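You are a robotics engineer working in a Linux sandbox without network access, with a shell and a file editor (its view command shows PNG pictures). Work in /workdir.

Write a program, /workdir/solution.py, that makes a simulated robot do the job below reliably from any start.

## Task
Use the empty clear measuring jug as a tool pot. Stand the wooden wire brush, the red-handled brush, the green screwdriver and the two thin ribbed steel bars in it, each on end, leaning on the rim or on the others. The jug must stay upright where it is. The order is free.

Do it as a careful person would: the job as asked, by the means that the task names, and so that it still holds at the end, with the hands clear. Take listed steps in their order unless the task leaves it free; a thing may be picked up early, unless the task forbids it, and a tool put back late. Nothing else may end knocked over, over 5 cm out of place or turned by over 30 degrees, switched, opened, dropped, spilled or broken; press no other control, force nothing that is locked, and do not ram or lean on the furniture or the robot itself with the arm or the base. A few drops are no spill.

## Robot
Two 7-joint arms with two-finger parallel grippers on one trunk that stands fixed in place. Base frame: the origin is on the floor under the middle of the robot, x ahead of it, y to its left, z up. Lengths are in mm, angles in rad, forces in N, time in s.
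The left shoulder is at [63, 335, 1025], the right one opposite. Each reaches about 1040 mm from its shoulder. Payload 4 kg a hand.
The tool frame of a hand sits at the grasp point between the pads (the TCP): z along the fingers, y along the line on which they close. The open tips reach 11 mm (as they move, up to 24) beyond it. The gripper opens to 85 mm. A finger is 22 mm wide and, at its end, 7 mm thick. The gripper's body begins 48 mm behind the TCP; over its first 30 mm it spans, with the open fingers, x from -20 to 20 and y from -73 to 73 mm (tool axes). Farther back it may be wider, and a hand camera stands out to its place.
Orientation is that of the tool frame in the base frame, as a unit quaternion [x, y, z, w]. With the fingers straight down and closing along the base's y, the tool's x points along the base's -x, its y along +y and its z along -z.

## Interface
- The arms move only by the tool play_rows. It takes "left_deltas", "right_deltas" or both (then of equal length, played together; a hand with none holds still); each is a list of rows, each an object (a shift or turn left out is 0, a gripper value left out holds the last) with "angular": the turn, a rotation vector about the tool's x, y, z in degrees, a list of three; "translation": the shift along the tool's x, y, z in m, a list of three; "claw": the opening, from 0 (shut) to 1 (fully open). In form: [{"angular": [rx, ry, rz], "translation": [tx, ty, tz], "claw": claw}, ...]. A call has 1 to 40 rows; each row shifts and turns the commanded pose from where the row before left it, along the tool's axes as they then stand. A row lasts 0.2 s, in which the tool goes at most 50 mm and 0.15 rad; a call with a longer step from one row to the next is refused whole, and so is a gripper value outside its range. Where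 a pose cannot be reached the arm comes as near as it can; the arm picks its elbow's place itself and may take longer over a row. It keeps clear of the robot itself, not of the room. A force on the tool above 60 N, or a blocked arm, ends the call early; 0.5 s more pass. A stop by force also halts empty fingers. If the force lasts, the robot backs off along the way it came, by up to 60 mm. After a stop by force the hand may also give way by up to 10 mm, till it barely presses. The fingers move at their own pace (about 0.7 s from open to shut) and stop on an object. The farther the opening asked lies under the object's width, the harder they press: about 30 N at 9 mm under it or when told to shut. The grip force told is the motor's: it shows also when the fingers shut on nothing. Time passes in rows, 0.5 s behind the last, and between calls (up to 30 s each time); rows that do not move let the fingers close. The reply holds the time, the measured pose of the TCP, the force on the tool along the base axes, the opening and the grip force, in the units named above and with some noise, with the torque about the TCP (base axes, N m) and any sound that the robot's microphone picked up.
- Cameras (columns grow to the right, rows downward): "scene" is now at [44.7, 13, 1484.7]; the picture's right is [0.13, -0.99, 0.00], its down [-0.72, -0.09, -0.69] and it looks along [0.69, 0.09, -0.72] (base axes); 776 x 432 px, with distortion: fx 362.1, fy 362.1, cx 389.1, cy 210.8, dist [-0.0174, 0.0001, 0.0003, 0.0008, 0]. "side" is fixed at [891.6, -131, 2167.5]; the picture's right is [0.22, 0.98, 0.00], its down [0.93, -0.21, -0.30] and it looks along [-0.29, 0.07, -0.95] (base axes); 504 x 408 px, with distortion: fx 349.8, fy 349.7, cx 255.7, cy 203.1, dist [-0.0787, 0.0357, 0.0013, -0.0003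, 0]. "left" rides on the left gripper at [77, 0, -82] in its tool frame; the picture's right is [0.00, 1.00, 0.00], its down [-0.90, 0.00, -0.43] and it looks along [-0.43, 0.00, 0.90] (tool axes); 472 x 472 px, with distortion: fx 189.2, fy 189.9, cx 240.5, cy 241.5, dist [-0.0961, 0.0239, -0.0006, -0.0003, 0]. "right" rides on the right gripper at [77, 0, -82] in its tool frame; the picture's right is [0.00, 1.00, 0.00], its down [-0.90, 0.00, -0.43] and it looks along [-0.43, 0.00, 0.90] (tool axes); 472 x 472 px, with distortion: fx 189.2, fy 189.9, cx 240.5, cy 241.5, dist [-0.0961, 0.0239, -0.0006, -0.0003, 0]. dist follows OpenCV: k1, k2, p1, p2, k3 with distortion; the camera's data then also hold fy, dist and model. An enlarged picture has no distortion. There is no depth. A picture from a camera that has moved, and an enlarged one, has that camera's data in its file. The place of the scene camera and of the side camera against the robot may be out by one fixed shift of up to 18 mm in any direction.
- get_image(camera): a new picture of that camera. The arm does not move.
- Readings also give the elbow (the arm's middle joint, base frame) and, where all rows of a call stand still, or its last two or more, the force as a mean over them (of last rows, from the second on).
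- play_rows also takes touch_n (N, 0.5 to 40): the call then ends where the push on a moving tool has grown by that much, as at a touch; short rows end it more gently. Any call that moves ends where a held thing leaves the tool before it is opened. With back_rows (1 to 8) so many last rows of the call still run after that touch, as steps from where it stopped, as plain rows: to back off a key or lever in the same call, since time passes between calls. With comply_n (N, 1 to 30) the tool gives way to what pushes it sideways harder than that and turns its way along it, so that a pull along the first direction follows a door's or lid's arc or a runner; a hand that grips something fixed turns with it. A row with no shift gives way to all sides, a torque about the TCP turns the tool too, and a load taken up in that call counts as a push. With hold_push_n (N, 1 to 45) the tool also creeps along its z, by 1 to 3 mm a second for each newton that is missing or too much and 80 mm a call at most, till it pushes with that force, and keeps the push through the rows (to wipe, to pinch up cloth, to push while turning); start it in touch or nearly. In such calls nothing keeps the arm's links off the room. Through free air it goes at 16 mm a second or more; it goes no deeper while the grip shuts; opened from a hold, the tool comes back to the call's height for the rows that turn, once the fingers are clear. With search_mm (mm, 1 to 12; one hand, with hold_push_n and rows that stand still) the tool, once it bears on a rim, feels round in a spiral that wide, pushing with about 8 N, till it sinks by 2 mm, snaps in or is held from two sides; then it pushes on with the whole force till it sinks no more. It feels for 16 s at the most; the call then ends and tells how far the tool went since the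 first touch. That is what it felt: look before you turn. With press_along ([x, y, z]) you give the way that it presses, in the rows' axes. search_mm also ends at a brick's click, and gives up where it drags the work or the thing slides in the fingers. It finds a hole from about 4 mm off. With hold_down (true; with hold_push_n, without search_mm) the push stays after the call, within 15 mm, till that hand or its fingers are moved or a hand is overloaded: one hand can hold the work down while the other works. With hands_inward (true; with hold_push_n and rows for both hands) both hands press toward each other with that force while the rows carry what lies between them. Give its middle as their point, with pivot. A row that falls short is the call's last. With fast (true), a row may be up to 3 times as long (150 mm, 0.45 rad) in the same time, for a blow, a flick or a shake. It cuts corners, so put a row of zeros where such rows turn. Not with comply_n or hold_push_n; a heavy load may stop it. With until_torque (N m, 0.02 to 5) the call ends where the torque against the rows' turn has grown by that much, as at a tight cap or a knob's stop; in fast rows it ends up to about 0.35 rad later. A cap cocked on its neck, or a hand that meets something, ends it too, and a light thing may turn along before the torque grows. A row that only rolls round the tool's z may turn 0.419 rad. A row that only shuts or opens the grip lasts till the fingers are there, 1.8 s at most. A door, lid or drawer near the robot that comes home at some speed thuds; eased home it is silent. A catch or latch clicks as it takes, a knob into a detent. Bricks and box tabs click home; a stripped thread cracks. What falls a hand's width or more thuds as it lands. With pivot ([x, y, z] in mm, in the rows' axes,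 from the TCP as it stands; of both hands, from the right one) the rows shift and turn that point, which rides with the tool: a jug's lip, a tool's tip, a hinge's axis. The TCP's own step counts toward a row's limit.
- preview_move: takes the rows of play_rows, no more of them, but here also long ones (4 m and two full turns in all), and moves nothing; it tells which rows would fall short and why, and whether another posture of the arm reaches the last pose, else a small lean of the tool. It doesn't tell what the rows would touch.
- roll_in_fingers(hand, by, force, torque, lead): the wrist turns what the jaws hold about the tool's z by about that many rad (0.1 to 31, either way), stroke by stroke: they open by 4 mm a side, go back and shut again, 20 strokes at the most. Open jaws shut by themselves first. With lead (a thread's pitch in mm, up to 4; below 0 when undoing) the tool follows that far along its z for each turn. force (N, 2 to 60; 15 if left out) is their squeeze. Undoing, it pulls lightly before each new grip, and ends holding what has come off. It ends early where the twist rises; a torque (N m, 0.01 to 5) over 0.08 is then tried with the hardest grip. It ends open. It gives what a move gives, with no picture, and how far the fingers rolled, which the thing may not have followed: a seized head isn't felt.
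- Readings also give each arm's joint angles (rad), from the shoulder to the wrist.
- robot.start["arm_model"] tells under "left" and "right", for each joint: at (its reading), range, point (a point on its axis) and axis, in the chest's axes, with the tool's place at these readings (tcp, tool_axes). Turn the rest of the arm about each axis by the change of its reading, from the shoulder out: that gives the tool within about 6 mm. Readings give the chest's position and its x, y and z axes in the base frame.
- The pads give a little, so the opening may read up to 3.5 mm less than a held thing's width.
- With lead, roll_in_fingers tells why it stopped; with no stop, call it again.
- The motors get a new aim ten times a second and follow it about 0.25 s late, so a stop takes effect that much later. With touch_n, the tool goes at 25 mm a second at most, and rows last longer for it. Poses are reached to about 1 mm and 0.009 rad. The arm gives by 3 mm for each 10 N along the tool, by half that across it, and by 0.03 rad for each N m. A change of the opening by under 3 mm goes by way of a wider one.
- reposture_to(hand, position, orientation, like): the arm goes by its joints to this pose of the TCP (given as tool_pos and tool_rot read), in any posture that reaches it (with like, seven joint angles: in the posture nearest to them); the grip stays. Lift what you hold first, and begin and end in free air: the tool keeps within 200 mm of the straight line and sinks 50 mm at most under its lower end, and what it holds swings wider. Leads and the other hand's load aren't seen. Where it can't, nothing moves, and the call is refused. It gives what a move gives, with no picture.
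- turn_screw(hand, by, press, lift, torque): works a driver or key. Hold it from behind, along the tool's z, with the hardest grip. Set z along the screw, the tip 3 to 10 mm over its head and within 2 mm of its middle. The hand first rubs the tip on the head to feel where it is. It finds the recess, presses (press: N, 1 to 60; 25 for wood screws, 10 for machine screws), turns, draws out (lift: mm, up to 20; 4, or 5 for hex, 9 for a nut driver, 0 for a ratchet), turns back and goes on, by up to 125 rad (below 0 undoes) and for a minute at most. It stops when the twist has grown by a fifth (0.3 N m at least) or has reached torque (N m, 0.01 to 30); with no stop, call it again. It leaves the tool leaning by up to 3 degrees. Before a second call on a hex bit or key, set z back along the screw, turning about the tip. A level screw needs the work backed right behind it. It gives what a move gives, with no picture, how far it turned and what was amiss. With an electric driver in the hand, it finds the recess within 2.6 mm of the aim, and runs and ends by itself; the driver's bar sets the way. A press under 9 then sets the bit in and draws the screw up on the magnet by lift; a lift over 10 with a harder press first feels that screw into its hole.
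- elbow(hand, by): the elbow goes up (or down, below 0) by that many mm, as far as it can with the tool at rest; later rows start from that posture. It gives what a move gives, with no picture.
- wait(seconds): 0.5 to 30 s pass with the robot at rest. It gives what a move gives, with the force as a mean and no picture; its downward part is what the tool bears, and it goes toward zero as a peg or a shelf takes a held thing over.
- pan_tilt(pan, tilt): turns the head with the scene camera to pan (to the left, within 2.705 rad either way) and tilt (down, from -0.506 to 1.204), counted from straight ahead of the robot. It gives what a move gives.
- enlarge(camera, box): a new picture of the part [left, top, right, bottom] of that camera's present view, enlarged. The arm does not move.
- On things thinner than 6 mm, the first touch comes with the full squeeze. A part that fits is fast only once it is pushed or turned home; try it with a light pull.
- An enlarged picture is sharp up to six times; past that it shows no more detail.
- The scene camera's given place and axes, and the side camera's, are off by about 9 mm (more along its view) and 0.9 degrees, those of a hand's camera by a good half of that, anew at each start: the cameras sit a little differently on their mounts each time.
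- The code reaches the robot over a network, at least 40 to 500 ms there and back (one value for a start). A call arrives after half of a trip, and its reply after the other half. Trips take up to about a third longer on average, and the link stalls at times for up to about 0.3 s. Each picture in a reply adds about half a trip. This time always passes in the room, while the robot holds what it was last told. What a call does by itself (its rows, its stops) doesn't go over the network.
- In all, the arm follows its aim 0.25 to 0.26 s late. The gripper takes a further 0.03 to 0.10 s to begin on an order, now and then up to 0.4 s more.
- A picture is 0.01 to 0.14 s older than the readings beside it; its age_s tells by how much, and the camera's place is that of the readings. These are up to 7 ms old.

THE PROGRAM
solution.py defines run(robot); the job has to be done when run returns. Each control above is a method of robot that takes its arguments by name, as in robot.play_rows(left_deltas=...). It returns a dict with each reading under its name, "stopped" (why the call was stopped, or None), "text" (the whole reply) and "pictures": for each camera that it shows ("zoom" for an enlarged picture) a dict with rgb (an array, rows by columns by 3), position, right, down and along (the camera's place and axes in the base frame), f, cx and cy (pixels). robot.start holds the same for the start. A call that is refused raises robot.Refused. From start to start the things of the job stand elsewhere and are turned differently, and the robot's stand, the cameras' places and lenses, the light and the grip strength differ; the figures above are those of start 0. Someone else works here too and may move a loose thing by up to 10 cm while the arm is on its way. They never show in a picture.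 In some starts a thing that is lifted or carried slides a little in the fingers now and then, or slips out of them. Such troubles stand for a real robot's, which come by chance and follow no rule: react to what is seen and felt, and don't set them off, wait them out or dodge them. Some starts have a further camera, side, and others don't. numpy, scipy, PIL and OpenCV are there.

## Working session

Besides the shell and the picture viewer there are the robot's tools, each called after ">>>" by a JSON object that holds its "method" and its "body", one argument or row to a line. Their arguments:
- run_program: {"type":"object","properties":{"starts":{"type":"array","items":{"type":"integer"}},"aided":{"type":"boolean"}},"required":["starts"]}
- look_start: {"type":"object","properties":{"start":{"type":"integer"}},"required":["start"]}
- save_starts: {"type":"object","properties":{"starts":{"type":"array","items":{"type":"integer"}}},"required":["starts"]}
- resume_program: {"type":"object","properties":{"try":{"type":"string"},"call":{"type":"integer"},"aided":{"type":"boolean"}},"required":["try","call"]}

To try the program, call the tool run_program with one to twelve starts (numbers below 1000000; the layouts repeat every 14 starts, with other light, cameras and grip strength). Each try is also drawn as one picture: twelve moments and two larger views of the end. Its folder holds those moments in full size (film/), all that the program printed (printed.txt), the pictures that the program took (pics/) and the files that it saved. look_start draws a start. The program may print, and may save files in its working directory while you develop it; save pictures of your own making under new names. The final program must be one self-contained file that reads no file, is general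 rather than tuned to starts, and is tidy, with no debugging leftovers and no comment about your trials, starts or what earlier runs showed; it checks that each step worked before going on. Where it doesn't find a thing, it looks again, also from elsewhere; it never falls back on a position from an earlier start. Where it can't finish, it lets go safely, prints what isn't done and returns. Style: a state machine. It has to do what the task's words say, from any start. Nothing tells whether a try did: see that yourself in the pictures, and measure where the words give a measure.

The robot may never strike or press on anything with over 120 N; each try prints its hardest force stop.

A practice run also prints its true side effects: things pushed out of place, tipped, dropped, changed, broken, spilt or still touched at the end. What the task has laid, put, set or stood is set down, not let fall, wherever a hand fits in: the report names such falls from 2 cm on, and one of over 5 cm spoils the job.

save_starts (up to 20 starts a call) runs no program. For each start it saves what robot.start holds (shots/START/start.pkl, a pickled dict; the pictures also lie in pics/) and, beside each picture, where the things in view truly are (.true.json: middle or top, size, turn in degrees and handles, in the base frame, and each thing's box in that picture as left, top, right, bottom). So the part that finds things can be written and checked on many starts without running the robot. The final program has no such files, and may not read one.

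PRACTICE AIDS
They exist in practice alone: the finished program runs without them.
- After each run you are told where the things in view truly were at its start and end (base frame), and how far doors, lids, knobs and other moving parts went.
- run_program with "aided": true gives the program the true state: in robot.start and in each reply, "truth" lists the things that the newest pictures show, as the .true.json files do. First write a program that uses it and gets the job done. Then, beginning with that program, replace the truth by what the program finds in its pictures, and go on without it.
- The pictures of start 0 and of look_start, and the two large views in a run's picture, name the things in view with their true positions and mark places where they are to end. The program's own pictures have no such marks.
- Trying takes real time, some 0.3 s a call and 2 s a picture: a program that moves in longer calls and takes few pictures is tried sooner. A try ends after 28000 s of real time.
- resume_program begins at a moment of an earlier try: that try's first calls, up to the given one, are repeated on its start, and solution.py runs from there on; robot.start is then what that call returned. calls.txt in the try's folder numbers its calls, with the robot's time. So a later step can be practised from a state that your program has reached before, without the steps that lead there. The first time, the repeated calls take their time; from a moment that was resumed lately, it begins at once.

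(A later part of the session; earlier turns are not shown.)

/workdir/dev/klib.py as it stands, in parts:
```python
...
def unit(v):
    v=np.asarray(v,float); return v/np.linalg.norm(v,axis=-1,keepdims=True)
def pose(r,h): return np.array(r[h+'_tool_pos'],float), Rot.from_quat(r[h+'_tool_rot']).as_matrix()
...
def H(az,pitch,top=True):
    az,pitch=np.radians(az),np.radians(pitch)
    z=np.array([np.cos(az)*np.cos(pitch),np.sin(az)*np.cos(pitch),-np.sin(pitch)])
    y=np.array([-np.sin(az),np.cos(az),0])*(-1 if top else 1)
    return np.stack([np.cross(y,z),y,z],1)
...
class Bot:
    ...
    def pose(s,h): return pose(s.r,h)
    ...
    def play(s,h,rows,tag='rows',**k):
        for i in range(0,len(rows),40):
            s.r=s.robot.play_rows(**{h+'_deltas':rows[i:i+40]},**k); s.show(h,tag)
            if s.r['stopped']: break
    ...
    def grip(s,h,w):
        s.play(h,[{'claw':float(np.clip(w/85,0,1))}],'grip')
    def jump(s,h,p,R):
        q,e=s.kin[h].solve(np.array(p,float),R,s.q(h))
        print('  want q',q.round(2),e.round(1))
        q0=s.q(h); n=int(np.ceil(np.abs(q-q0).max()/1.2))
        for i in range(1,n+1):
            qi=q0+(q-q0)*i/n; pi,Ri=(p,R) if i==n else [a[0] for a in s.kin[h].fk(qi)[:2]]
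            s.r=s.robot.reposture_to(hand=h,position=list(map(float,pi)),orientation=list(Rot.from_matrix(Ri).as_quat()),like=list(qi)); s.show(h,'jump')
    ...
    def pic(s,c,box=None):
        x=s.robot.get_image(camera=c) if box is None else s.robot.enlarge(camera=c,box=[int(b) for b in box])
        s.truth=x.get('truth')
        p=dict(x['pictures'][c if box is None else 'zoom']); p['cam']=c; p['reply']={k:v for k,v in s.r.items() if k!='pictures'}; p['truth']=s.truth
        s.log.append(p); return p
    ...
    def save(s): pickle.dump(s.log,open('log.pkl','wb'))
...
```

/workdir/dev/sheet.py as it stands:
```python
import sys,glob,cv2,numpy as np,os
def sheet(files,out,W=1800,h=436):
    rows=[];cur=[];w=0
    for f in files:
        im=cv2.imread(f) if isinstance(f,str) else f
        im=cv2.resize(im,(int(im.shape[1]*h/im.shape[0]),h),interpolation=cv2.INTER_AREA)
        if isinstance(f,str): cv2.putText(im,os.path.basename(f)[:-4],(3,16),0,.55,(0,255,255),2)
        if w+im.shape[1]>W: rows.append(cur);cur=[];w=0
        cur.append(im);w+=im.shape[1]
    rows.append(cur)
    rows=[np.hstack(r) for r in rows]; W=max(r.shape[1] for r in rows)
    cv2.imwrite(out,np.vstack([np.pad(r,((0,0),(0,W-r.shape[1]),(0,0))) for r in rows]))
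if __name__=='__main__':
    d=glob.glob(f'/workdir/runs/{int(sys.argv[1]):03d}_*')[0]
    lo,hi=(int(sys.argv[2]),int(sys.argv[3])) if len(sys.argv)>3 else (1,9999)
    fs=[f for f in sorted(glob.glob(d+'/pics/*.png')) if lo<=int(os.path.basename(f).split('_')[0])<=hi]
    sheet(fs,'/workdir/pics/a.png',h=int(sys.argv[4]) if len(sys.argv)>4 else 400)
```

```bash
cd /workdir; python dev/sheet.py 6 1 199 280; cat runs/006_start15/printed.txt | grep -v "^jump\|want\|^rows\|jug \[572" | sed 's/ q=.*stop=/ /' | cut -c1-150 | head -120
```

```text
===== (810, 248)
grip t=22.3 left p=[400.0, 559.7, 1200.1] F=[-0.3, -0.2, -0.1] T=[0.03, -0.03, 0.01] w=55.1 g=0.0 None {}
go t=36.5 left p=[729.2, 242.3, 937.8] F=[0.3, 0.2, 0.3] T=[0.0, -0.01, 0.01] w=55.1 g=0.1 None {}
go t=39.6 left p=[730.2, 242.5, 926.2] F=[0.6, -0.7, 0.6] T=[0.02, 0.01, -0.01] w=55.1 g=0.0 None {}
grip t=41.1 left p=[730.2, 242.7, 926.1] F=[-0.3, -0.5, 1.0] T=[-0.03, 0.02, 0.0] w=33.6 g=44.3 None {}
go t=43.7 left p=[731.0, 243.5, 995.6] F=[-0.3, -0.1, -1.3] T=[0.0, 0.07, 0.0] w=33.6 g=45.0 None {}
wait t=47.6 left p=[731.0, 243.6, 995.8] F=[0.3, -0.6, -1.5] T=[0.01, 0.06, 0.02] w=33.6 g=44.7 None {}
      cross screwdriver [811.0, 249.0, 984.0] 4.0 0 [969.0, 1000.0]
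go t=60.8 left p=[576.1, 3.7, 1256.5] F=[-0.1, 0.0, -0.9] T=[-0.01, 0.02, 0.0] w=33.2 g=45.0 None {}
      cross screwdriver [583.0, -5.0, 1176.0] -21.0 91 [1074.0, 1279.0]
expected centre [ 583.22926704   -3.67333343 1176.99966018]
go t=67.2 left p=[627.5, 25.2, 1106.7] F=[-0.4, -0.6, -1.5] T=[-0.01, -0.01, 0.02] w=33.2 g=45.0 None {}
go t=72.4 left p=[622.1, 22.2, 1083.0] F=[-0.1, -0.5, 0.2] T=[-0.05, -0.01, 0.0] w=33.2 g=44.9 stopped in row 15 (left hand): the force on the tool ch
expected [ 623.05687381   22.08314293 1082.41137225]
      measuring jug [573.0, 6.0, 973.0] 141.0 0 [900.0, 1045.0]
      cross screwdriver [612.0, 7.0, 1004.0] -159.0 88 [901.0, 1108.0]
grip t=74.4 left p=[622.5, 22.7, 1083.2] F=[0.4, -0.1, -0.1] T=[0.01, 0.0, 0.02] w=49.5 g=0.0 None {}
wait t=76.3 left p=[622.4, 22.6, 1083.1] F=[-0.4, -0.5, -0.3] T=[0.0, 0.02, 0.02] w=49.5 g=0.1 None {}
go t=78.2 left p=[583.1, 79.2, 1089.2] F=[0.0, 0.1, -0.2] T=[0.01, -0.02, -0.03] w=49.5 g=0.0 None {}
go t=79.8 left p=[583.9, 80.5, 1207.9] F=[-0.6, -1.1, -0.1] T=[-0.04, -0.02, -0.01] w=49.5 g=0.0 None {}
      measuring jug [573.0, 6.0, 972.0] 141.0 0 [900.0, 1045.0]
      cross screwdriver [612.0, 7.0, 1004.0] -159.0 88 [901.0, 1108.0]
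===== (616, 473)
grip t=89.8 left p=[400.4, 560.2, 1199.9] F=[-0.1, 0.2, 0.6] T=[0.03, -0.01, 0.01] w=68.9 g=0.1 None {}
go t=98.6 left p=[599.8, 549.7, 933.4] F=[0.0, -0.3, 0.2] T=[-0.02, 0.05, 0.0] w=68.9 g=0.1 None {}
go t=101.7 left p=[599.8, 548.7, 920.1] F=[-0.4, -0.4, 0.5] T=[0.01, 0.02, -0.04] w=68.9 g=0.0 None {}
grip t=103.5 left p=[599.7, 548.6, 921.0] F=[-1.1, 0.2, 1.5] T=[-0.04, 0.06, 0.03] w=50.0 g=44.5 None {}
go t=106.0 left p=[598.5, 548.3, 990.9] F=[-0.1, 0.3, -0.7] T=[0.04, 0.01, -0.02] w=50.0 g=44.8 None {}
wait t=110.0 left p=[598.6, 548.3, 990.5] F=[0.2, -0.3, -1.3] T=[0.07, 0.0, 0.02] w=50.0 g=44.8 None {}
      measuring jug [573.0, 6.0, 972.0] 141.0 0 [900.0, 1045.0]
      grease brush [615.0, 473.0, 978.0] 103.0 0 [969.0, 986.0]
      cross screwdriver [612.0, 7.0, 1004.0] -159.0 88 [901.0, 1108.0]
go t=128.6 left p=[576.4, 5.0, 1261.8] F=[-0.7, 0.2, 0.0] T=[0.02, -0.01, 0.01] w=50.0 g=44.6 None {}
      measuring jug [573.0, 6.0, 972.0] 141.0 0 [900.0, 1045.0]
      grease brush [583.0, -6.0, 1184.0] 42.0 90 [1074.0, 1294.0]
      cross screwdriver [612.0, 7.0, 1004.0] -159.0 88 [901.0, 1108.0]
expected centre [ 583.54188057   -3.77505652 1184.99990738]
go t=135.2 left p=[542.0, 61.2, 1108.3] F=[0.6, -0.4, 0.7] T=[-0.04, -0.01, -0.04] w=50.0 g=45.1 None {}
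go t=138.4 left p=[541.0, 59.3, 1104.2] F=[0.2, -0.2, 0.7] T=[0.0, 0.0, -0.02] w=50.0 g=44.9 stopped in row 4 (left hand): the force on the tool chang
expected [ 543.24822865   54.1907824  1082.42168722]
      grease brush [559.0, 33.0, 1032.0] 124.0 104 [924.0, 1141.0]
      cross screwdriver [612.0, 8.0, 1004.0] -157.0 88 [901.0, 1108.0]
grip t=140.4 left p=[541.3, 60.4, 1104.2] F=[0.7, -0.7, 0.3] T=[-0.03, 0.05, -0.05] w=70.8 g=0.2 None {}
wait t=142.3 left p=[541.3, 60.3, 1104.3] F=[0.4, -0.6, -0.8] T=[0.03, -0.01, 0.0] w=70.8 g=0.1 None {}
go t=144.2 left p=[503.4, 116.9, 1086.8] F=[0.1, -0.1, -0.5] T=[0.02, 0.01, -0.04] w=70.8 g=0.0 None {}
go t=145.9 left p=[503.3, 116.6, 1206.6] F=[0.1, 0.0, 0.0] T=[0.01, -0.01, 0.02] w=70.8 g=0.0 None {}
      grease brush [558.0, 34.0, 1030.0] 122.0 92 [920.0, 1141.0]
      cross screwdriver [612.0, 8.0, 1004.0] -157.0 88 [901.0, 1108.0]
===== (657, -339)
grip t=160.0 right p=[400.3, -559.7, 1200.5] F=[0.1, -0.6, -0.6] T=[-0.02, 0.01, 0.01] w=45.3 g=0.1 None {}
go t=167.1 right p=[734.3, -313.4, 951.0] F=[0.3, -0.1, -0.4] T=[-0.01, -0.01, 0.01] w=45.3 g=0.1 None {}
go t=169.9 right p=[734.0, -312.3, 941.6] F=[0.4, 0.7, 0.0] T=[0.0, 0.01, -0.02] w=45.3 g=0.0 None {}
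grip t=171.5 right p=[734.1, -312.5, 941.9] F=[0.1, -1.1, 0.1] T=[0.0, 0.0, -0.01] w=21.6 g=44.5 None {}
go t=174.2 right p=[734.2, -311.5, 1012.3] F=[0.0, 0.0, 0.5] T=[-0.01, -0.07, 0.0] w=0.0 g=33.3 None {}
wait t=178.1 right p=[734.0, -311.4, 1011.8] F=[-0.3, -0.2, 0.6] T=[0.0, 0.01, -0.04] w=0.0 g=33.2 None {}
      wire brush [664.0, -333.0, 920.0] -163.0 0 [900.0, 940.0]
      grease brush [558.0, 34.0, 1030.0] 122.0 92 [920.0, 1141.0]
      cross screwdriver [612.0, 8.0, 1004.0] -157.0 88 [901.0, 1108.0]
go t=190.9 right p=[577.7, -9.2, 1288.7] F=[-0.3, -0.5, 0.0] T=[-0.02, -0.01, -0.01] w=0.0 g=32.9 None {}
      wire brush [664.0, -333.0, 920.0] -163.0 0 [900.0, 940.0]
      grease brush [558.0, 34.0, 1030.0] 122.0 92 [920.0, 1141.0]
      cross screwdriver [612.0, 8.0, 1004.0] -157.0 88 [901.0, 1108.0]
expected centre [ 583.72694865   -2.84617404 1207.99741023]
go t=197.5 right p=[608.3, 56.3, 1147.8] F=[-1.1, -0.9, 12.9] T=[-0.12, 0.49, 0.05] w=0.0 g=33.1 None {}
go t=200.4 right p=[608.8, 56.9, 1148.5] F=[-0.5, -0.6, 2.9] T=[-0.05, 0.06, 0.02] w=0.0 g=33.1 stopped in row 3 (right hand): the force on the tool c
expected [ 606.37528674   48.96825099 1113.41963803]
      wire brush [664.0, -333.0, 920.0] -163.0 0 [900.0, 940.0]
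      grease brush [558.0, 34.0, 1031.0] 95.0 94 [920.0, 1143.0]
      cross screwdriver [610.0, 10.0, 1004.0] -151.0 90 [901.0, 1107.0]
grip t=202.6 right p=[609.7, 56.9, 1147.2] F=[1.7, 0.4, 0.4] T=[-0.02, 0.0, -0.02] w=42.7 g=0.1 None {}
wait t=204.5 right p=[609.8, 56.9, 1147.3] F=[-0.4, -1.3, 0.1] T=[0.01, 0.0, 0.02] w=43.0 g=0.1 None {}
go t=206.4 right p=[571.1, 1.7, 1165.9] F=[0.3, -0.7, -0.4] T=[0.01, -0.04, 0.01] w=43.0 g=0.1 None {}
go t=208.0 right p=[570.6, 2.0, 1285.1] F=[0.6, 0.6, -0.2] T=[-0.02, -0.04, 0.01] w=42.2 g=0.0 None {}
      wire brush [664.0, -333.0, 920.0] -163.0 0 [900.0, 940.0]
      grease brush [568.0, 24.0, 1006.0] 174.0 112 [898.0, 1114.0]
      cross screwdriver [609.0, 13.0, 1003.0] -142.0 92 [900.0, 1107.0]
===== (656, -158)
grip t=216.9 right p=[400.3, -559.9, 1199.8] F=[-0.4, 0.1, 0.5] T=[0.0, -0.01, 0.01] w=24.1 g=0.0 None {}
go t=224.9 right p=[713.4, -169.5, 933.7] F=[0.2, -0.2, -0.6] T=[-0.01, 0.01, 0.04] w=24.7 g=0.0 None {}
go t=228.8 right p=[715.8, -168.7, 923.8] F=[0.6, 0.1, 1.7] T=[0.01, 0.01, -0.02] w=24.7 g=0.1 stopped in row 8 (right hand): the force on the tool ch
expected [ 715.08846518 -168.41889066  924.28031157]
go t=230.0 right p=[715.7, -167.4, 924.9] F=[-0.3, 0.0, 0.2] T=[-0.04, -0.02, 0.0] w=24.9 g=0.0 None {}
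grip t=231.5 right p=[715.7, -167.6, 924.8] F=[-0.2, -0.9, 0.3] T=[0.01, 0.06, 0.04] w=7.2 g=45.0 None {}
go t=234.1 right p=[716.4, -168.3, 994.2] F=[-0.1, 0.2, -0.9] T=[-0.01, -0.08, -0.01] w=7.2 g=44.8 None {}
wait t=238.0 right p=[716.5, -168.4, 994.4] F=[-0.9, 0.1, -1.1] T=[-0.06, -0.05, 0.0] w=7.2 g=45.0 None {}
      grease brush [568.0, 24.0, 1006.0] 174.0 112 [898.0, 1114.0]
      cross screwdriver [609.0, 13.0, 1003.0] -142.0 92 [900.0, 1107.0]
      ribbed cross bar [697.0, -234.0, 904.0] 168.0 0 [900.0, 907.0]
      ribbed cross bar [657.0, -158.0, 973.0] 170.0 0 [970.0, 977.0]
go t=253.9 right p=[570.9, -20.5, 1261.5] F=[-0.2, 0.1, -0.8] T=[-0.01, 0.03, -0.02] w=7.2 g=44.4 None {}
      grease brush [568.0, 24.0, 1006.0] 174.0 112 [898.0, 1114.0]
      cross screwdriver [609.0, 13.0, 1003.0] -142.0 92 [900.0, 1107.0]
      ribbed cross bar [697.0, -234.0, 904.0] 168.0 0 [900.0, 907.0]
      ribbed cross bar [585.0, 0.0, 1201.0] 57.0 94 [1076.0, 1326.0]
expected centre [ 583.72304138   -3.80452468 1199.99967811]
go t=260.5 right p=[615.1, -72.2, 1105.3] F=[-0.2, -1.2, -0.6] T=[-0.04, 0.0, 0.0] w=7.2 g=44.8 None {}
go t=265.7 right p=[610.3, -69.0, 1082.0] F=[1.0, 0.0, -0.1] T=[0.05, -0.05, 0.01] w=7.2 g=44.9 stopped in row 15 (right hand): the force on the tool 
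expected [ 610.32696507  -67.99989557 1082.21149656]
      grease brush [568.0, 24.0, 1006.0] 174.0 112 [898.0, 1114.0]
      cross screwdriver [607.0, 14.0, 1003.0] -141.0 93 [899.0, 1107.0]
      ribbed cross bar [697.0, -234.0, 904.0] 168.0 0 [900.0, 907.0]
      ribbed cross bar [616.0, -36.0, 1025.0] 116.0 98 [904.0, 1147.0]
grip t=267.7 right p=[611.2, -68.6, 1082.3] F=[-0.5, 0.0, 1.2] T=[-0.01, -0.02, -0.01] w=27.5 g=0.1 None {}
wait t=269.6 right p=[611.2, -68.7, 1082.2] F=[0.1, -1.0, 0.8] T=[0.0, -0.04, -0.03] w=27.5 g=0.1 None {}
go t=271.6 right p=[570.5, -124.8, 1078.6] F=[-0.3, 0.0, 0.1] T=[0.01, -0.02, 0.0] w=27.5 g=0.1 None {}
go t=273.1 right p=[569.6, -125.5, 1200.0] F=[-0.5, 0.3, 0.5] T=[0.0, 0.0, -0.02] w=27.5 g=0.1 None {}
      grease brush [568.0, 24.0, 1006.0] 174.0 112 [898.0, 1114.0]
      cross screwdriver [607.0, 14.0, 1003.0] -141.0 93 [899.0, 1107.0]
      ribbed cross bar [697.0, -234.0, 904.0] 168.0 0 [900.0, 907.0]
      ribbed cross bar [619.0, -40.0, 1024.0] 118.0 98 [904.0, 1144.0]
===== (697, -234)
grip t=284.0 right p=[399.8, -560.0, 1200.2] F=[0.8, 0.1, 0.4] T=[0.05, 0.04, 0.0] w=25.3 g=0.0 None {}
Traceback (most recent call last):
  File "solution.py", line 5, in run
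    try: go(b)
         ~~^^^
```

View /workdir/pics/a.png

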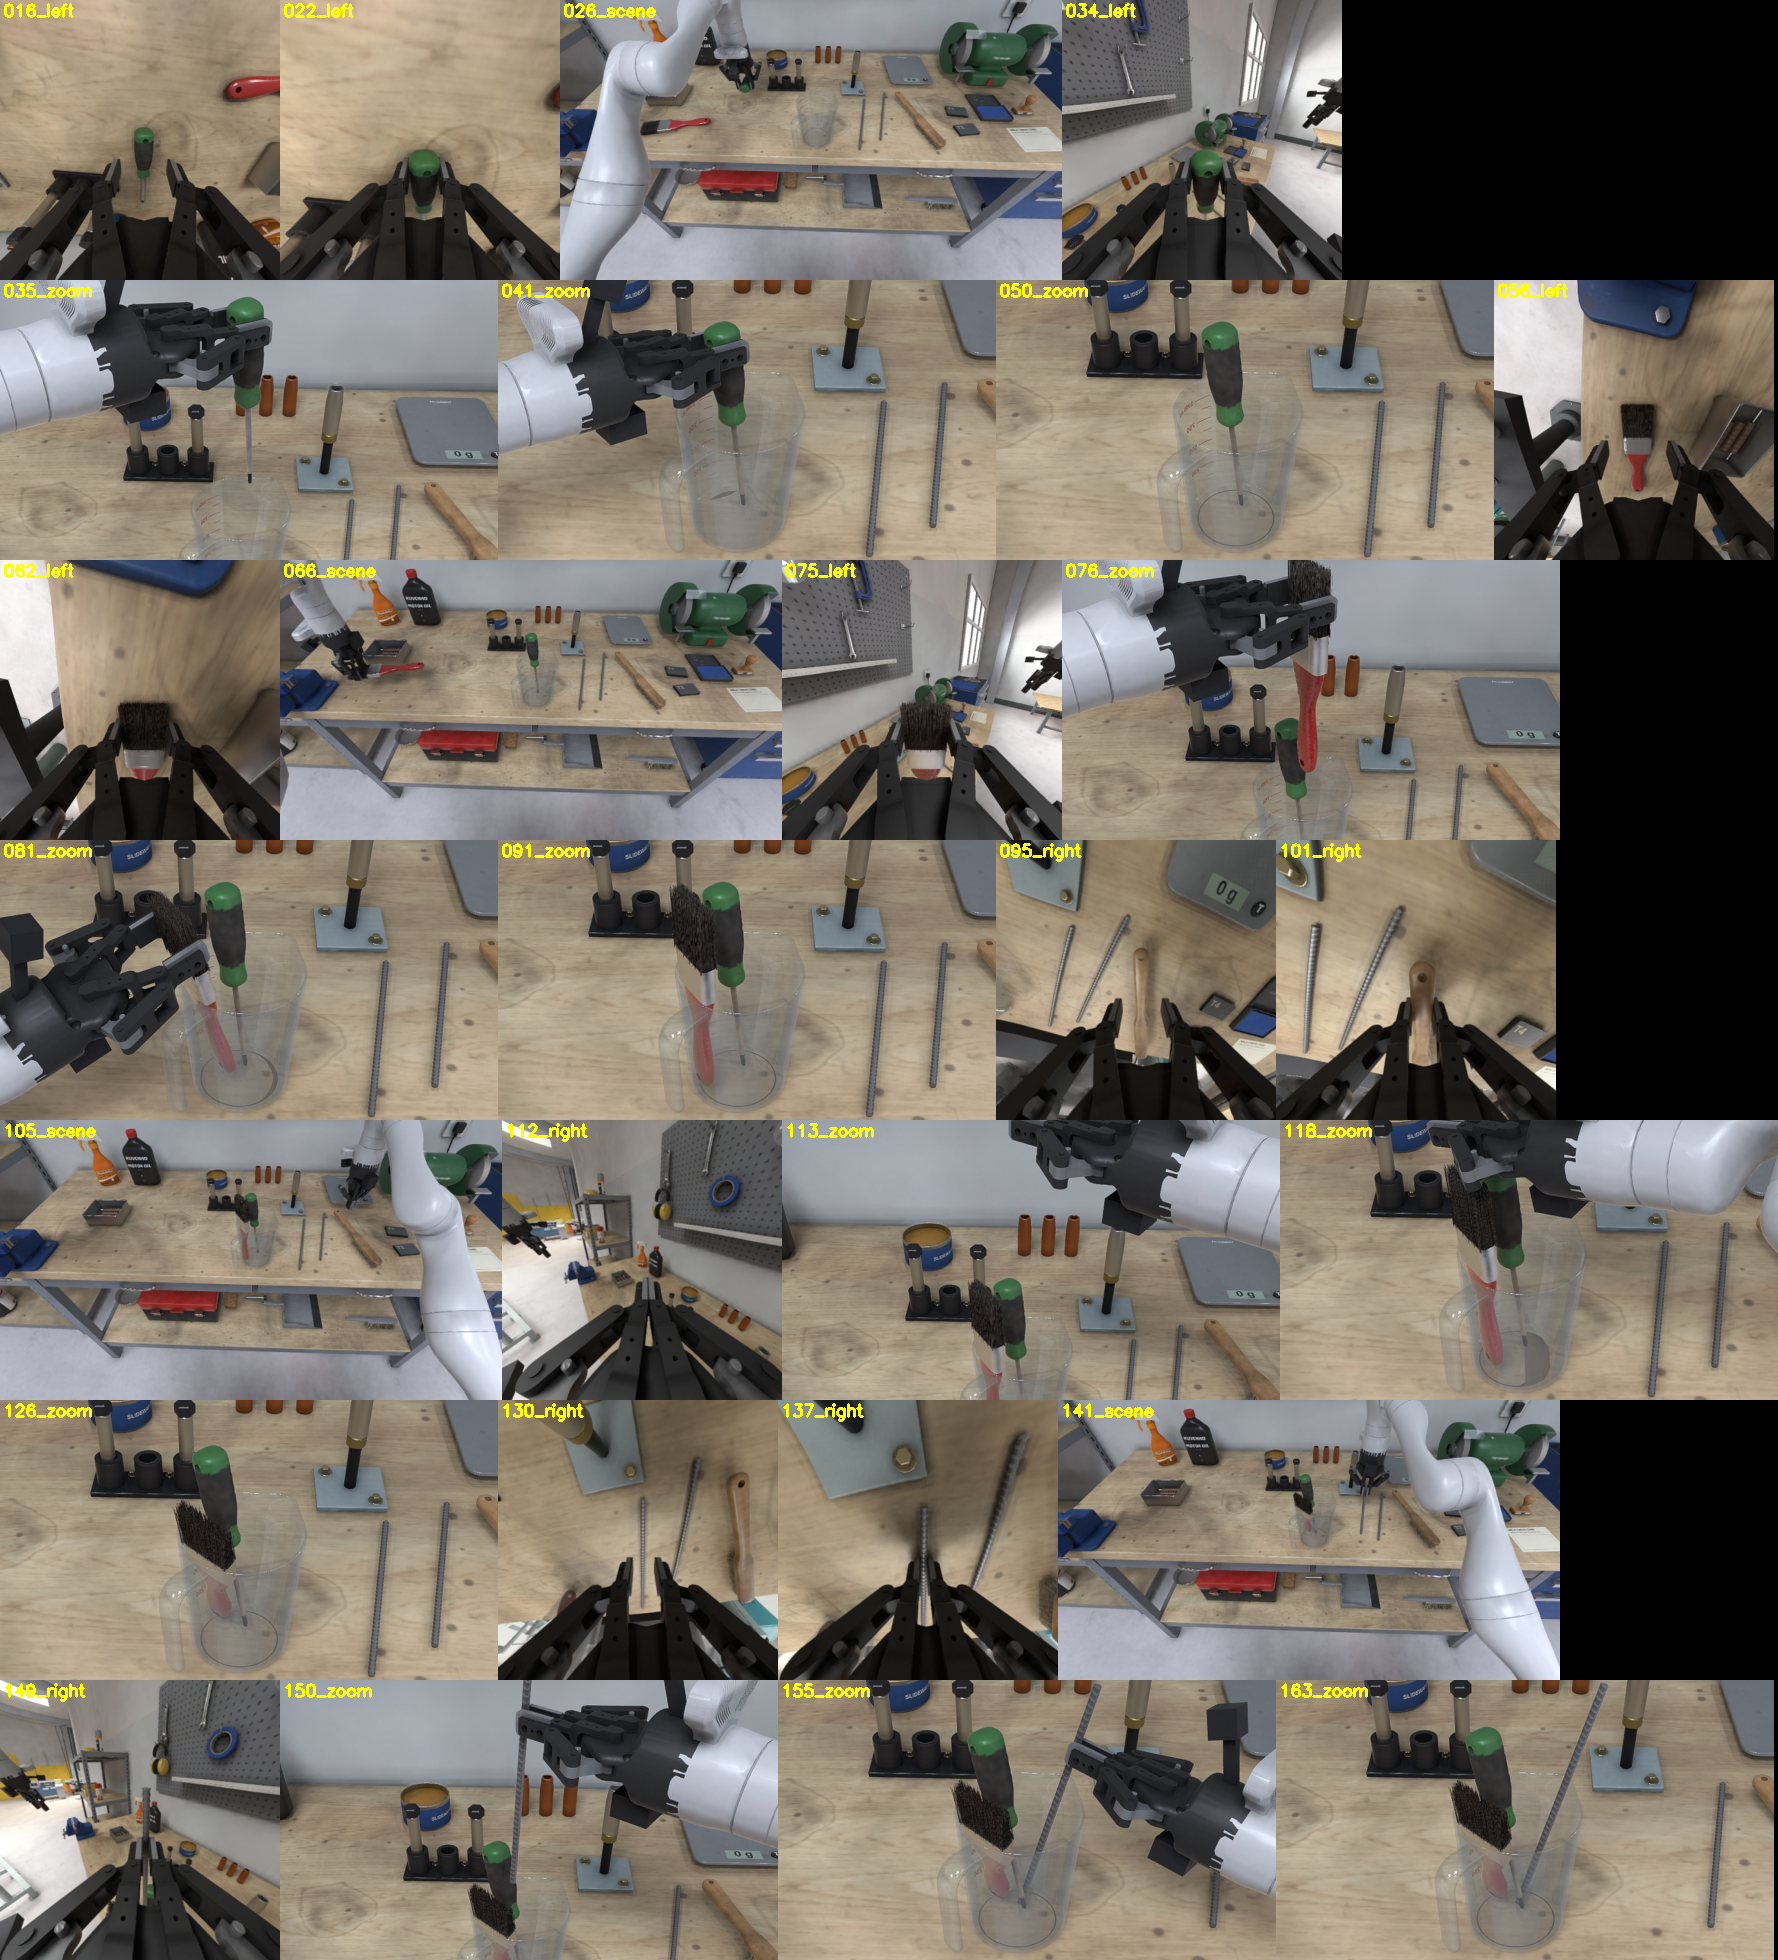

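```bash
cd /workdir; cat > solution.py <<'E'
import sys; sys.path.insert(0,'/workdir/dev')
from klib import *
def run(robot):
    b=Bot(robot)
    try: go(b)
    finally: b.save()
def go(b):
    b.jump('left',[400,560,1200],H(30,70))
    b.r=b.robot.pan_tilt(pan=0,tilt=0.45)
    c=b.pic('scene')
    h='right'
    P=np.array([560,110,1250.])
    los=unit(P-[0,90,0]-c['position']); z=np.array([0,1.,0]); y=unit(los-z*(los@z)); R=np.stack([np.cross(y,z),y,z],1)
    if R[2,0]<0: R=R*[-1,-1,1]
    b.jump(h,P,R); b.play(h,[{}]*3)
    b.pic('scene',[250,130,620,330]);b.pic('scene',[280,170,460,270])
    b.pic(h)
    b.grip(h,7); b.pic('scene',[280,170,460,270]); b.pic(h)
    R2=R@Rot.from_rotvec([0,0,np.pi/2]).as_matrix()
    b.jump(h,P,R2); b.play(h,[{}]*3)
    b.pic('scene',[250,130,620,330])
    for w in(40,85):
        b.grip(h,w); b.pic('scene',[250,130,620,330]); b.pic(h)
    # wire brush from the side and from above
    b.jump(h,[600,-250,1200],H(0,60))
    b.jump(h,[690,-365,1080],H(-25,65)); b.pic(h,[60,0,420,360])
    b.jump(h,[640,-250,1050],H(-20,45))
    b.jump(h,[600,-200,1150],H(30,45)); 
    b.jump(h,[560,-40,1000],H(40,20)); b.pic(h); b.pic(h,[86,0,386,300])
    b.jump(h,[560,-100,1200],H(20,45)); 
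    b.jump(h,[630,76,1150],H(0,50)); b.pic(h,[86,40,386,340])
    b.jump(h,[500,-400,1200],H(0,60))
    b.jump(h,[600,-480,1100],H(50,30));b.jump(h,[660,-490,960],H(55,22)); b.pic(h); b.pic(h,[36,0,436,400])
    b.jump(h,[600,-480,1150],H(50,30))
    h='left'
    b.jump(h,[560,470,1050],H(10,65)); b.pic(h,[60,0,420,360])
    b.jump(h,[790,412,1050],H(-7,55)); b.pic(h,[60,0,420,360])
E
```

```text
(no output)
```

>>> {"method": "run_program", "body": {
  "starts": [14],
  "aided": true
}}

```text
start 14: the program ran to its end; ended at 98 s after 52 calls; force stops 0; side effects: jug was pushed out of place; picture: runs/007_start14/film.png
truly, at the start (base frame, mm): wire brush middle [728.0, -376.0, 920.0], turned 155.0 degrees; measuring jug middle [716.0, 77.0, 972.0], turned 2.0 degrees; grease brush middle [573.0, 475.0, 908.0], turned -80.0 degrees; cross screwdriver middle [817.0, 412.0, 915.0], turned 173.0 degrees; ribbed cross bar middle [649.0, -255.0, 904.0], turned 178.0 degrees; ribbed cross bar middle [603.0, -165.0, 904.0], turned 10.0 degrees
truly, at the end (base frame, mm): wire brush middle [728.0, -376.0, 920.0], turned 155.0 degrees; measuring jug middle [693.0, 90.0, 972.0], turned -32.0 degrees; grease brush middle [573.0, 475.0, 908.0], turned -80.0 degrees; cross screwdriver middle [817.0, 412.0, 915.0], turned 173.0 degrees; ribbed cross bar middle [649.0, -255.0, 904.0], turned 178.0 degrees; ribbed cross bar middle [603.0, -165.0, 904.0], turned 10.0 degrees; offcut tin middle [768.0, 560.0, 925.0], turned -90.0 degrees; rebar offcut middle [801.0, 560.0, 912.0], turned -87.0 degrees; rebar offcut middle [779.0, 560.0, 912.0], turned -89.0 degrees; rebar offcut middle [757.0, 560.0, 912.0], turned -91.0 degrees; rebar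 offcut middle [735.0, 560.0, 912.0], turned -93.0 degrees; steel test coupon middle [628.0, -500.0, 905.0], turned -80.0 degrees; motor oil bottle middle [1028.0, 500.0, 1011.0], turned -90.0 degrees; bending pin middle [848.0, 170.0, 965.0], turned 0.0 degrees; lid middle [1028.0, 500.0, 1115.0], turned -90.0 degrees; steel test coupon middle [718.0, -500.0, 905.0], turned -97.0 degrees
truly, parts that move: vice jaw slides from 0 (shut) to 80 (open) mm: -0 at the start, -0 to -0 on the way, -0 at the end; vice screw bar turns from 0 (shut) to 200 (open) degrees: -0 at the start, -0 to -0 on the way, -0 at the end; bench grinder wheels turns from 0 (shut) to 180 (open) degrees: 0 at the start, 0 to 0 on the way, 0 at the end; bench grinder switch turns from -7 (shut) to 7 (open) degrees: -7 at the start, -7 to -7 on the way, -7 at the end; parts scale tare button slides from 0 (shut) to 2 (open) mm: -0 at the start, -0 to -0 on the way, -0 at the end; right workbench drawer slides from 0 (shut) to 415 (open) mm: 0 at the start, 0 to 0 on the way, 0 at the end; left workbench drawer slides from 0 (shut) to 415 (open) mm: 0 at the start, 0 to 0 on the way, 0 at the end
 -2.349] stop=None {}
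  want q [ 0.35  0.46  0.    2.33  0.42 -0.9  -0.15] 0.0
jump t=64.3 right p=[529.9, -9.9, 1082.0] F=[-0.2, 0.0, 0.1] T=[0.0, 0.03, -0.02] w=85.3 g=0.1 q=[0.199, 0.284, -0.007, 2.014, 1.515, -0.777, -1.257] stop=None {}
jump t=68.3 right p=[560.2, -39.5, 999.9] F=[0.1, 0.0, -0.1] T=[-0.03, 0.0, -0.01] w=85.3 g=0.1 q=[0.351, 0.464, 0.002, 2.325, 0.428, -0.894, -0.155] stop=None {}
  want q [ 0.48  0.05  0.    1.61  0.14  0.71 -0.2 ] 0.0
jump t=71.7 right p=[621.6, -71.8, 1076.2] F=[-0.4, -0.3, 0.5] T=[-0.02, 0.02, -0.01] w=85.3 g=0.1 q=[0.414, 0.257, 0.0, 1.97, 0.297, -0.099, -0.188] stop=None {}
jump t=74.8 right p=[559.9, -100.1, 1199.9] F=[0.3, -0.1, 0.1] T=[-0.01, 0.02, -0.04] w=85.3 g=0.1 q=[0.424, 0.047, -0.058, 1.606, 0.145, 0.712, -0.204] stop=None {}
  want q [ 0.83  0.6   0.    0.93  0.54  1.16 -0.93] 0.0
jump t=77.7 right p=[630.2, 76.1, 1150.4] F=[-0.3, 0.7, -0.2] T=[-0.02, 0.0, 0.01] w=85.3 g=0.0 q=[0.84, 0.597, 0.028, 0.927, 0.522, 1.159, -0.922] stop=None {}
  want q [-0.25 -0.05 -0.    1.54 -0.13  1.14  0.27] 0.0
jump t=82.0 right p=[499.9, -400.7, 1199.9] F=[-1.1, -0.5, 0.9] T=[-0.03, 0.02, -0.01] w=85.3 g=0.0 q=[-0.108, -0.052, 0.127, 1.552, -0.12, 1.133, 0.26] stop=None {}
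  want q [-0.77  0.56  0.    1.43 -1.06  1.43  1.97] 0.0
jump t=85.3 right p=[545.7, -404.3, 1117.7] F=[0.6, -0.2, 0.2] T=[0.02, 0.0, -0.02] w=85.3 g=0.0 q=[-0.433, 0.255, 0.073, 1.491, -0.597, 1.279, 1.119] stop=None {}
jump t=88.5 right p=[599.9, -480.3, 1099.8] F=[0.8, -0.3, -0.4] T=[-0.01, 0.01, 0.0] w=85.3 g=0.1 q=[-0.787, 0.559, -0.028, 1.426, -1.047, 1.412, 1.96] stop=None {}
  want q [-0.74  0.95 -0.    1.29 -1.19  1.43  2.24] 0.0
jump t=90.3 right p=[660.2, -490.2, 959.8] F=[0.0, 0.2, 1.4] T=[-0.04, 0.05, 0.04] w=85.3 g=0.1 q=[-0.756, 0.948, -0.033, 1.292, -1.168, 1.414, 2.229] stop=None {}
  want q [-0.77  0.52  0.    1.33 -1.05  1.49  1.85] 0.0
jump t=92.5 right p=[599.4, -480.3, 1150.1] F=[0.4, 0.2, 0.3] T=[-0.01, 0.0, 0.01] w=85.3 g=0.1 q=[-0.763, 0.518, 0.014, 1.328, -1.052, 1.501, 1.847] stop=None {}
  want q [-0.31  0.22 -0.    1.69 -0.08  0.8   0.18] 0.0
jump t=95.0 left p=[560.2, 469.4, 1049.6] F=[0.5, 0.4, 0.6] T=[-0.01, -0.01, 0.04] w=85.4 g=0.0 q=[-0.349, 0.227, -0.047, 1.682, -0.065, 0.805, 0.166] stop=None {}
  want q [-0.19  0.65 -0.    1.1  -0.24  0.82  0.42] 0.0
jump t=97.4 left p=[790.6, 412.2, 1049.7] F=[0.1, 0.6, 0.6] T=[-0.01, 0.02, -0.03] w=85.4 g=0.0 q=[-0.195, 0.651, -0.017, 1.098, -0.227, 0.82, 0.419] stop=None {}
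```

```bash
cd /workdir/dev; cat > geo1.py <<'E'
import pickle,numpy as np,cv2
from klib import *
from sheet import sheet
log=pickle.load(open('/workdir/runs/007_start14/log.pkl','rb'))
def proj(c,P):
    d=P-c['position']; x=d@c['right']/(d@c['along']); y=d@c['down']/(d@c['along'])
    if 'dist' in c:
        k1,k2,p1,p2,k3=c['dist']; r=x*x+y*y; s=1+k1*r+k2*r*r
        x,y=x*s+2*p1*x*y+p2*(r+2*x*x),y*s+p1*(r+2*y*y)+2*p2*x*y
    return np.stack([c['cx']+c['f']*x,c['cy']+c.get('fy',c['f'])*y],-1)
def rect(c,o,u,v,ur,vr,s,grid=20):
    U,V=np.meshgrid(np.arange(*ur,1/s),np.arange(*vr,1/s))
    m=proj(c,o+U[...,None]*u+V[...,None]*v).astype(np.float32)
    im=cv2.remap(c['rgb'][...,::-1],m[...,0],m[...,1],cv2.INTER_CUBIC).copy()
    for a in range(ur[0],ur[1]):
        if a%grid==0:
            cv2.putText(im,str(a),(int((a-ur[0])*s)-8,12),0,.35,(0,255,255),1)
            for b_ in range(vr[0],vr[1]):
                if b_%grid==0: cv2.circle(im,(int((a-ur[0])*s),int((b_-vr[0])*s)),1,(0,0,255),-1)
    for a in range(vr[0],vr[1]):
        if a%grid==0: cv2.putText(im,str(a),(0,int((a-vr[0])*s)+4),0,.35,(0,255,255),1)
    return im
if __name__=='__main__':
    for i,c in enumerate(log): print(i,c['cam'],c['rgb'].shape,c['reply']['right_width'])
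    ims=[]
    for i,ax in((1,0),(4,0),(6,1),(7,1),(9,1)):
        c=log[i]; p,R=pose(c['reply'],'right')
        ims.append(rect(c,p,R[:,2],R[:,ax],(-340,40),(-110,130),2.3))
    sheet(ims,'/workdir/pics/a.png',h=ims[0].shape[0])
E
python geo1.py
```

```text
0 scene (432, 776, 3) 84.9
1 scene (436, 776, 3) 84.9
2 scene (436, 776, 3) 84.9
3 right (472, 472, 3) 84.9
4 scene (436, 776, 3) 6.3
5 right (472, 472, 3) 6.3
6 scene (436, 776, 3) 6.3
7 scene (436, 776, 3) 40.0
8 right (472, 472, 3) 40.0
9 scene (436, 776, 3) 85.3
10 right (472, 472, 3) 85.3
11 right (472, 472, 3) 85.3
12 right (472, 472, 3) 85.3
13 right (472, 472, 3) 85.3
14 right (472, 472, 3) 85.3
15 right (472, 472, 3) 85.3
16 right (472, 472, 3) 85.3
17 left (472, 472, 3) 85.3
18 left (472, 472, 3) 85.3
```

View /workdir/pics/a.png

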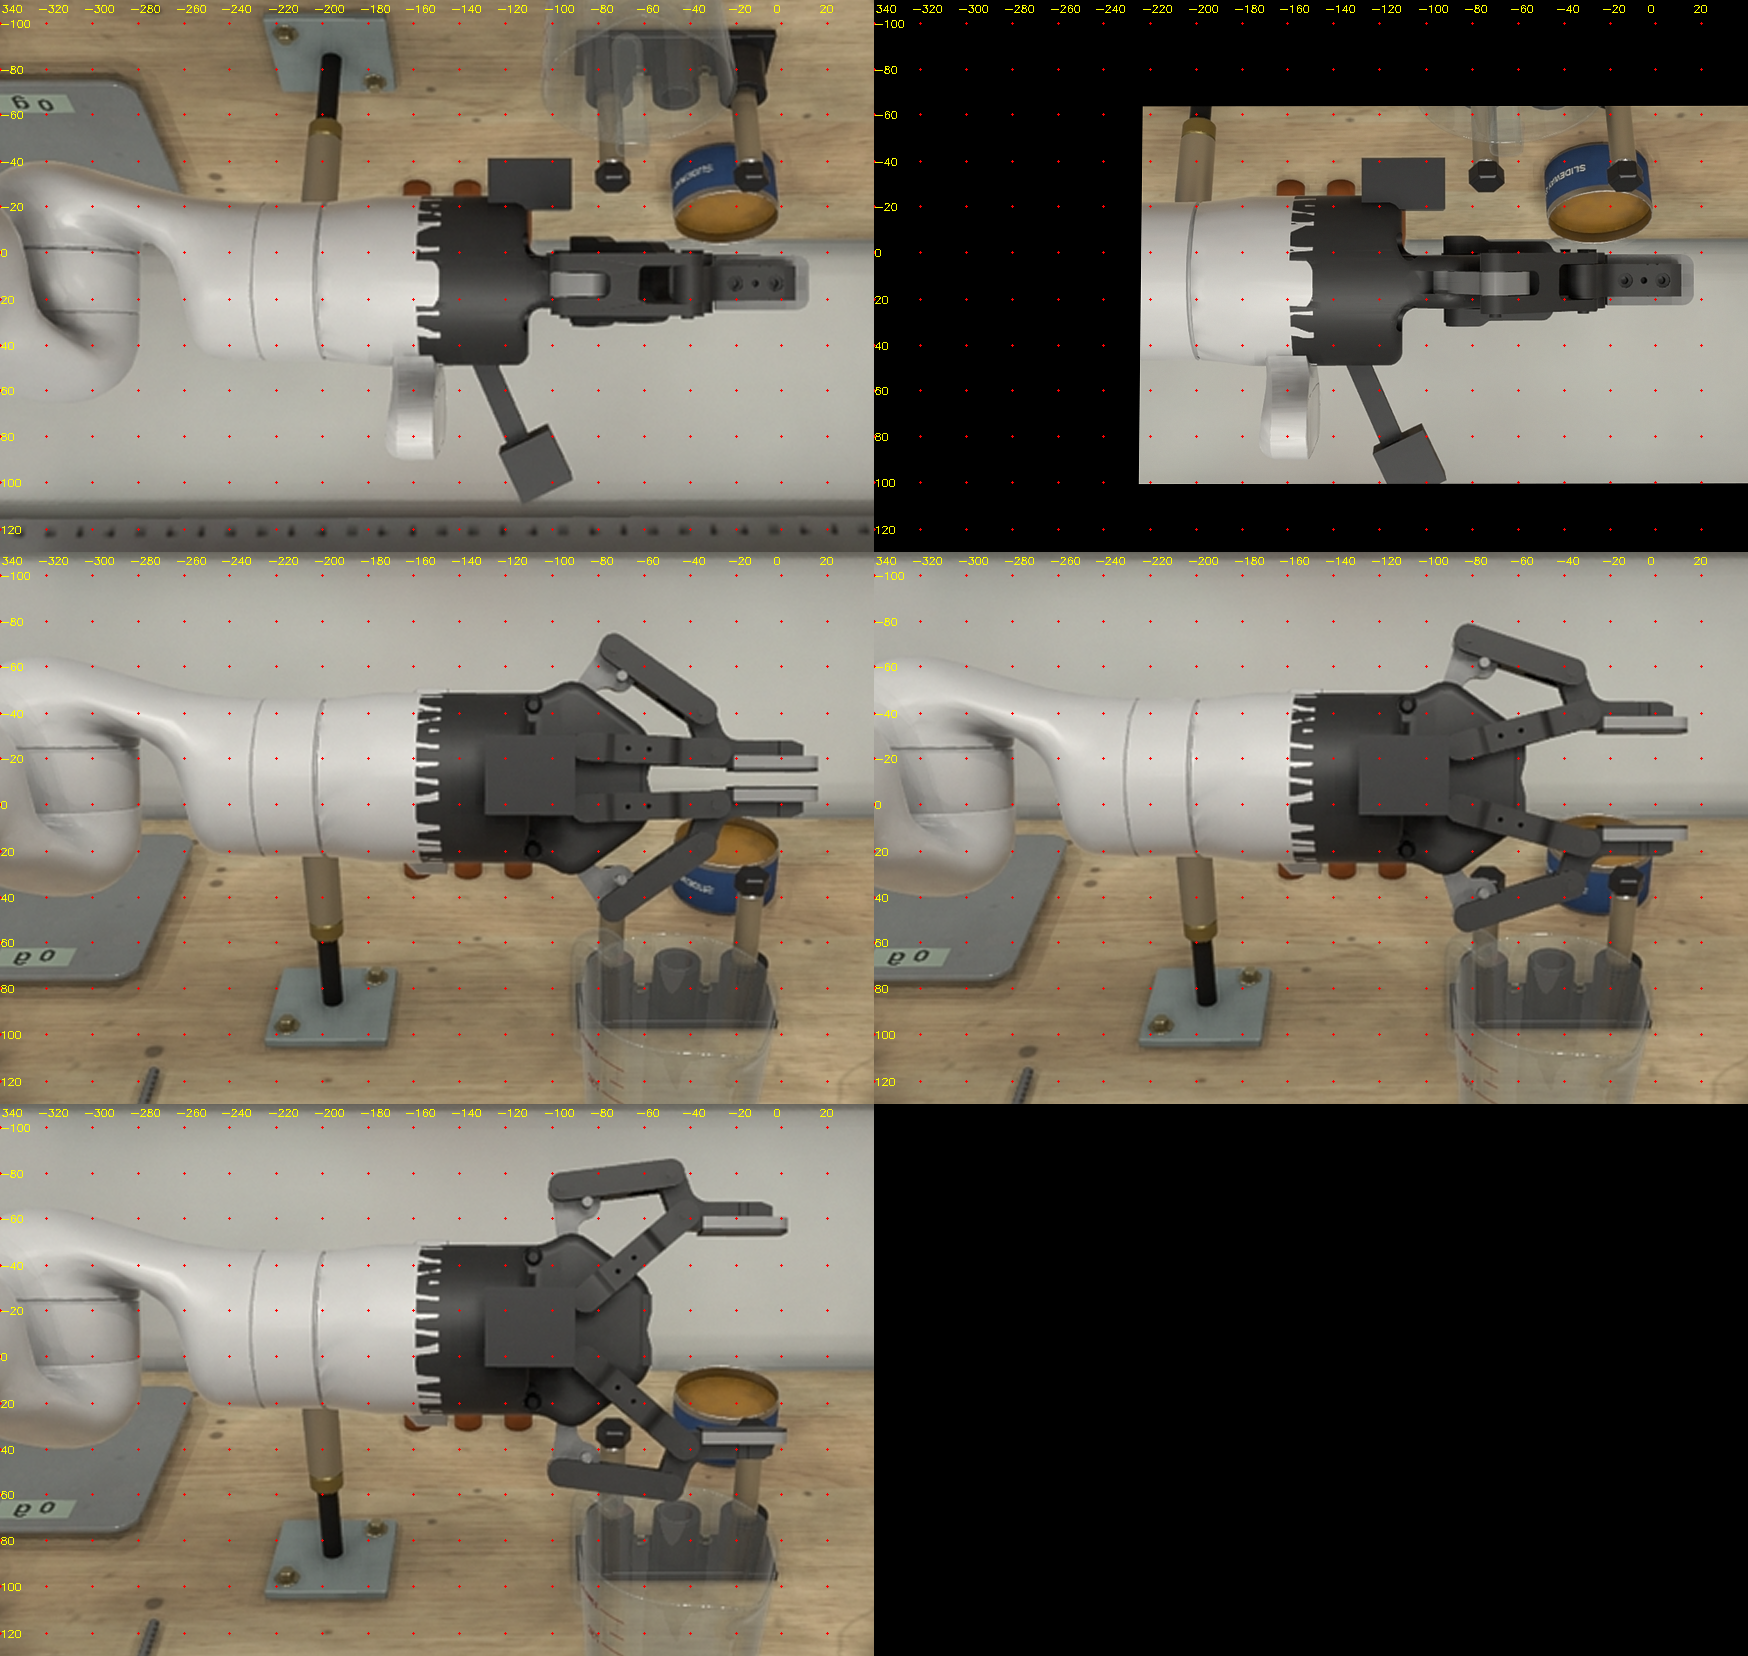

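```bash
cd /workdir/dev; cat > geo2.py <<'E'
from geo1 import *
def dirv(a): return np.array([np.cos(np.radians(a)),np.sin(np.radians(a)),0])
ims=[]
for i,c0,yaw,z in((11,(728,-376),155,938),(17,(573,475),-80,912),(18,(817,412),173,915)):
    ims.append(rect(log[i],np.array([*c0,z]),dirv(yaw),dirv(yaw-90),(-150,150),(-40,40),3,10))
ims.append(rect(log[16],np.array([728,-376,900])+dirv(65)*-12,dirv(155),-UP,(-150,150),(-60,20),3,10))
a=np.vstack(ims)
b=[cv2.resize(log[i]['rgb'][...,::-1],(480,480)) for i in(12,13,14,15)]
cv2.imwrite('/workdir/pics/a.png',np.hstack([a,np.vstack([np.hstack(b[:2]),np.hstack(b[2:])])]))
E
python geo2.py
```

```text
(no output)
```

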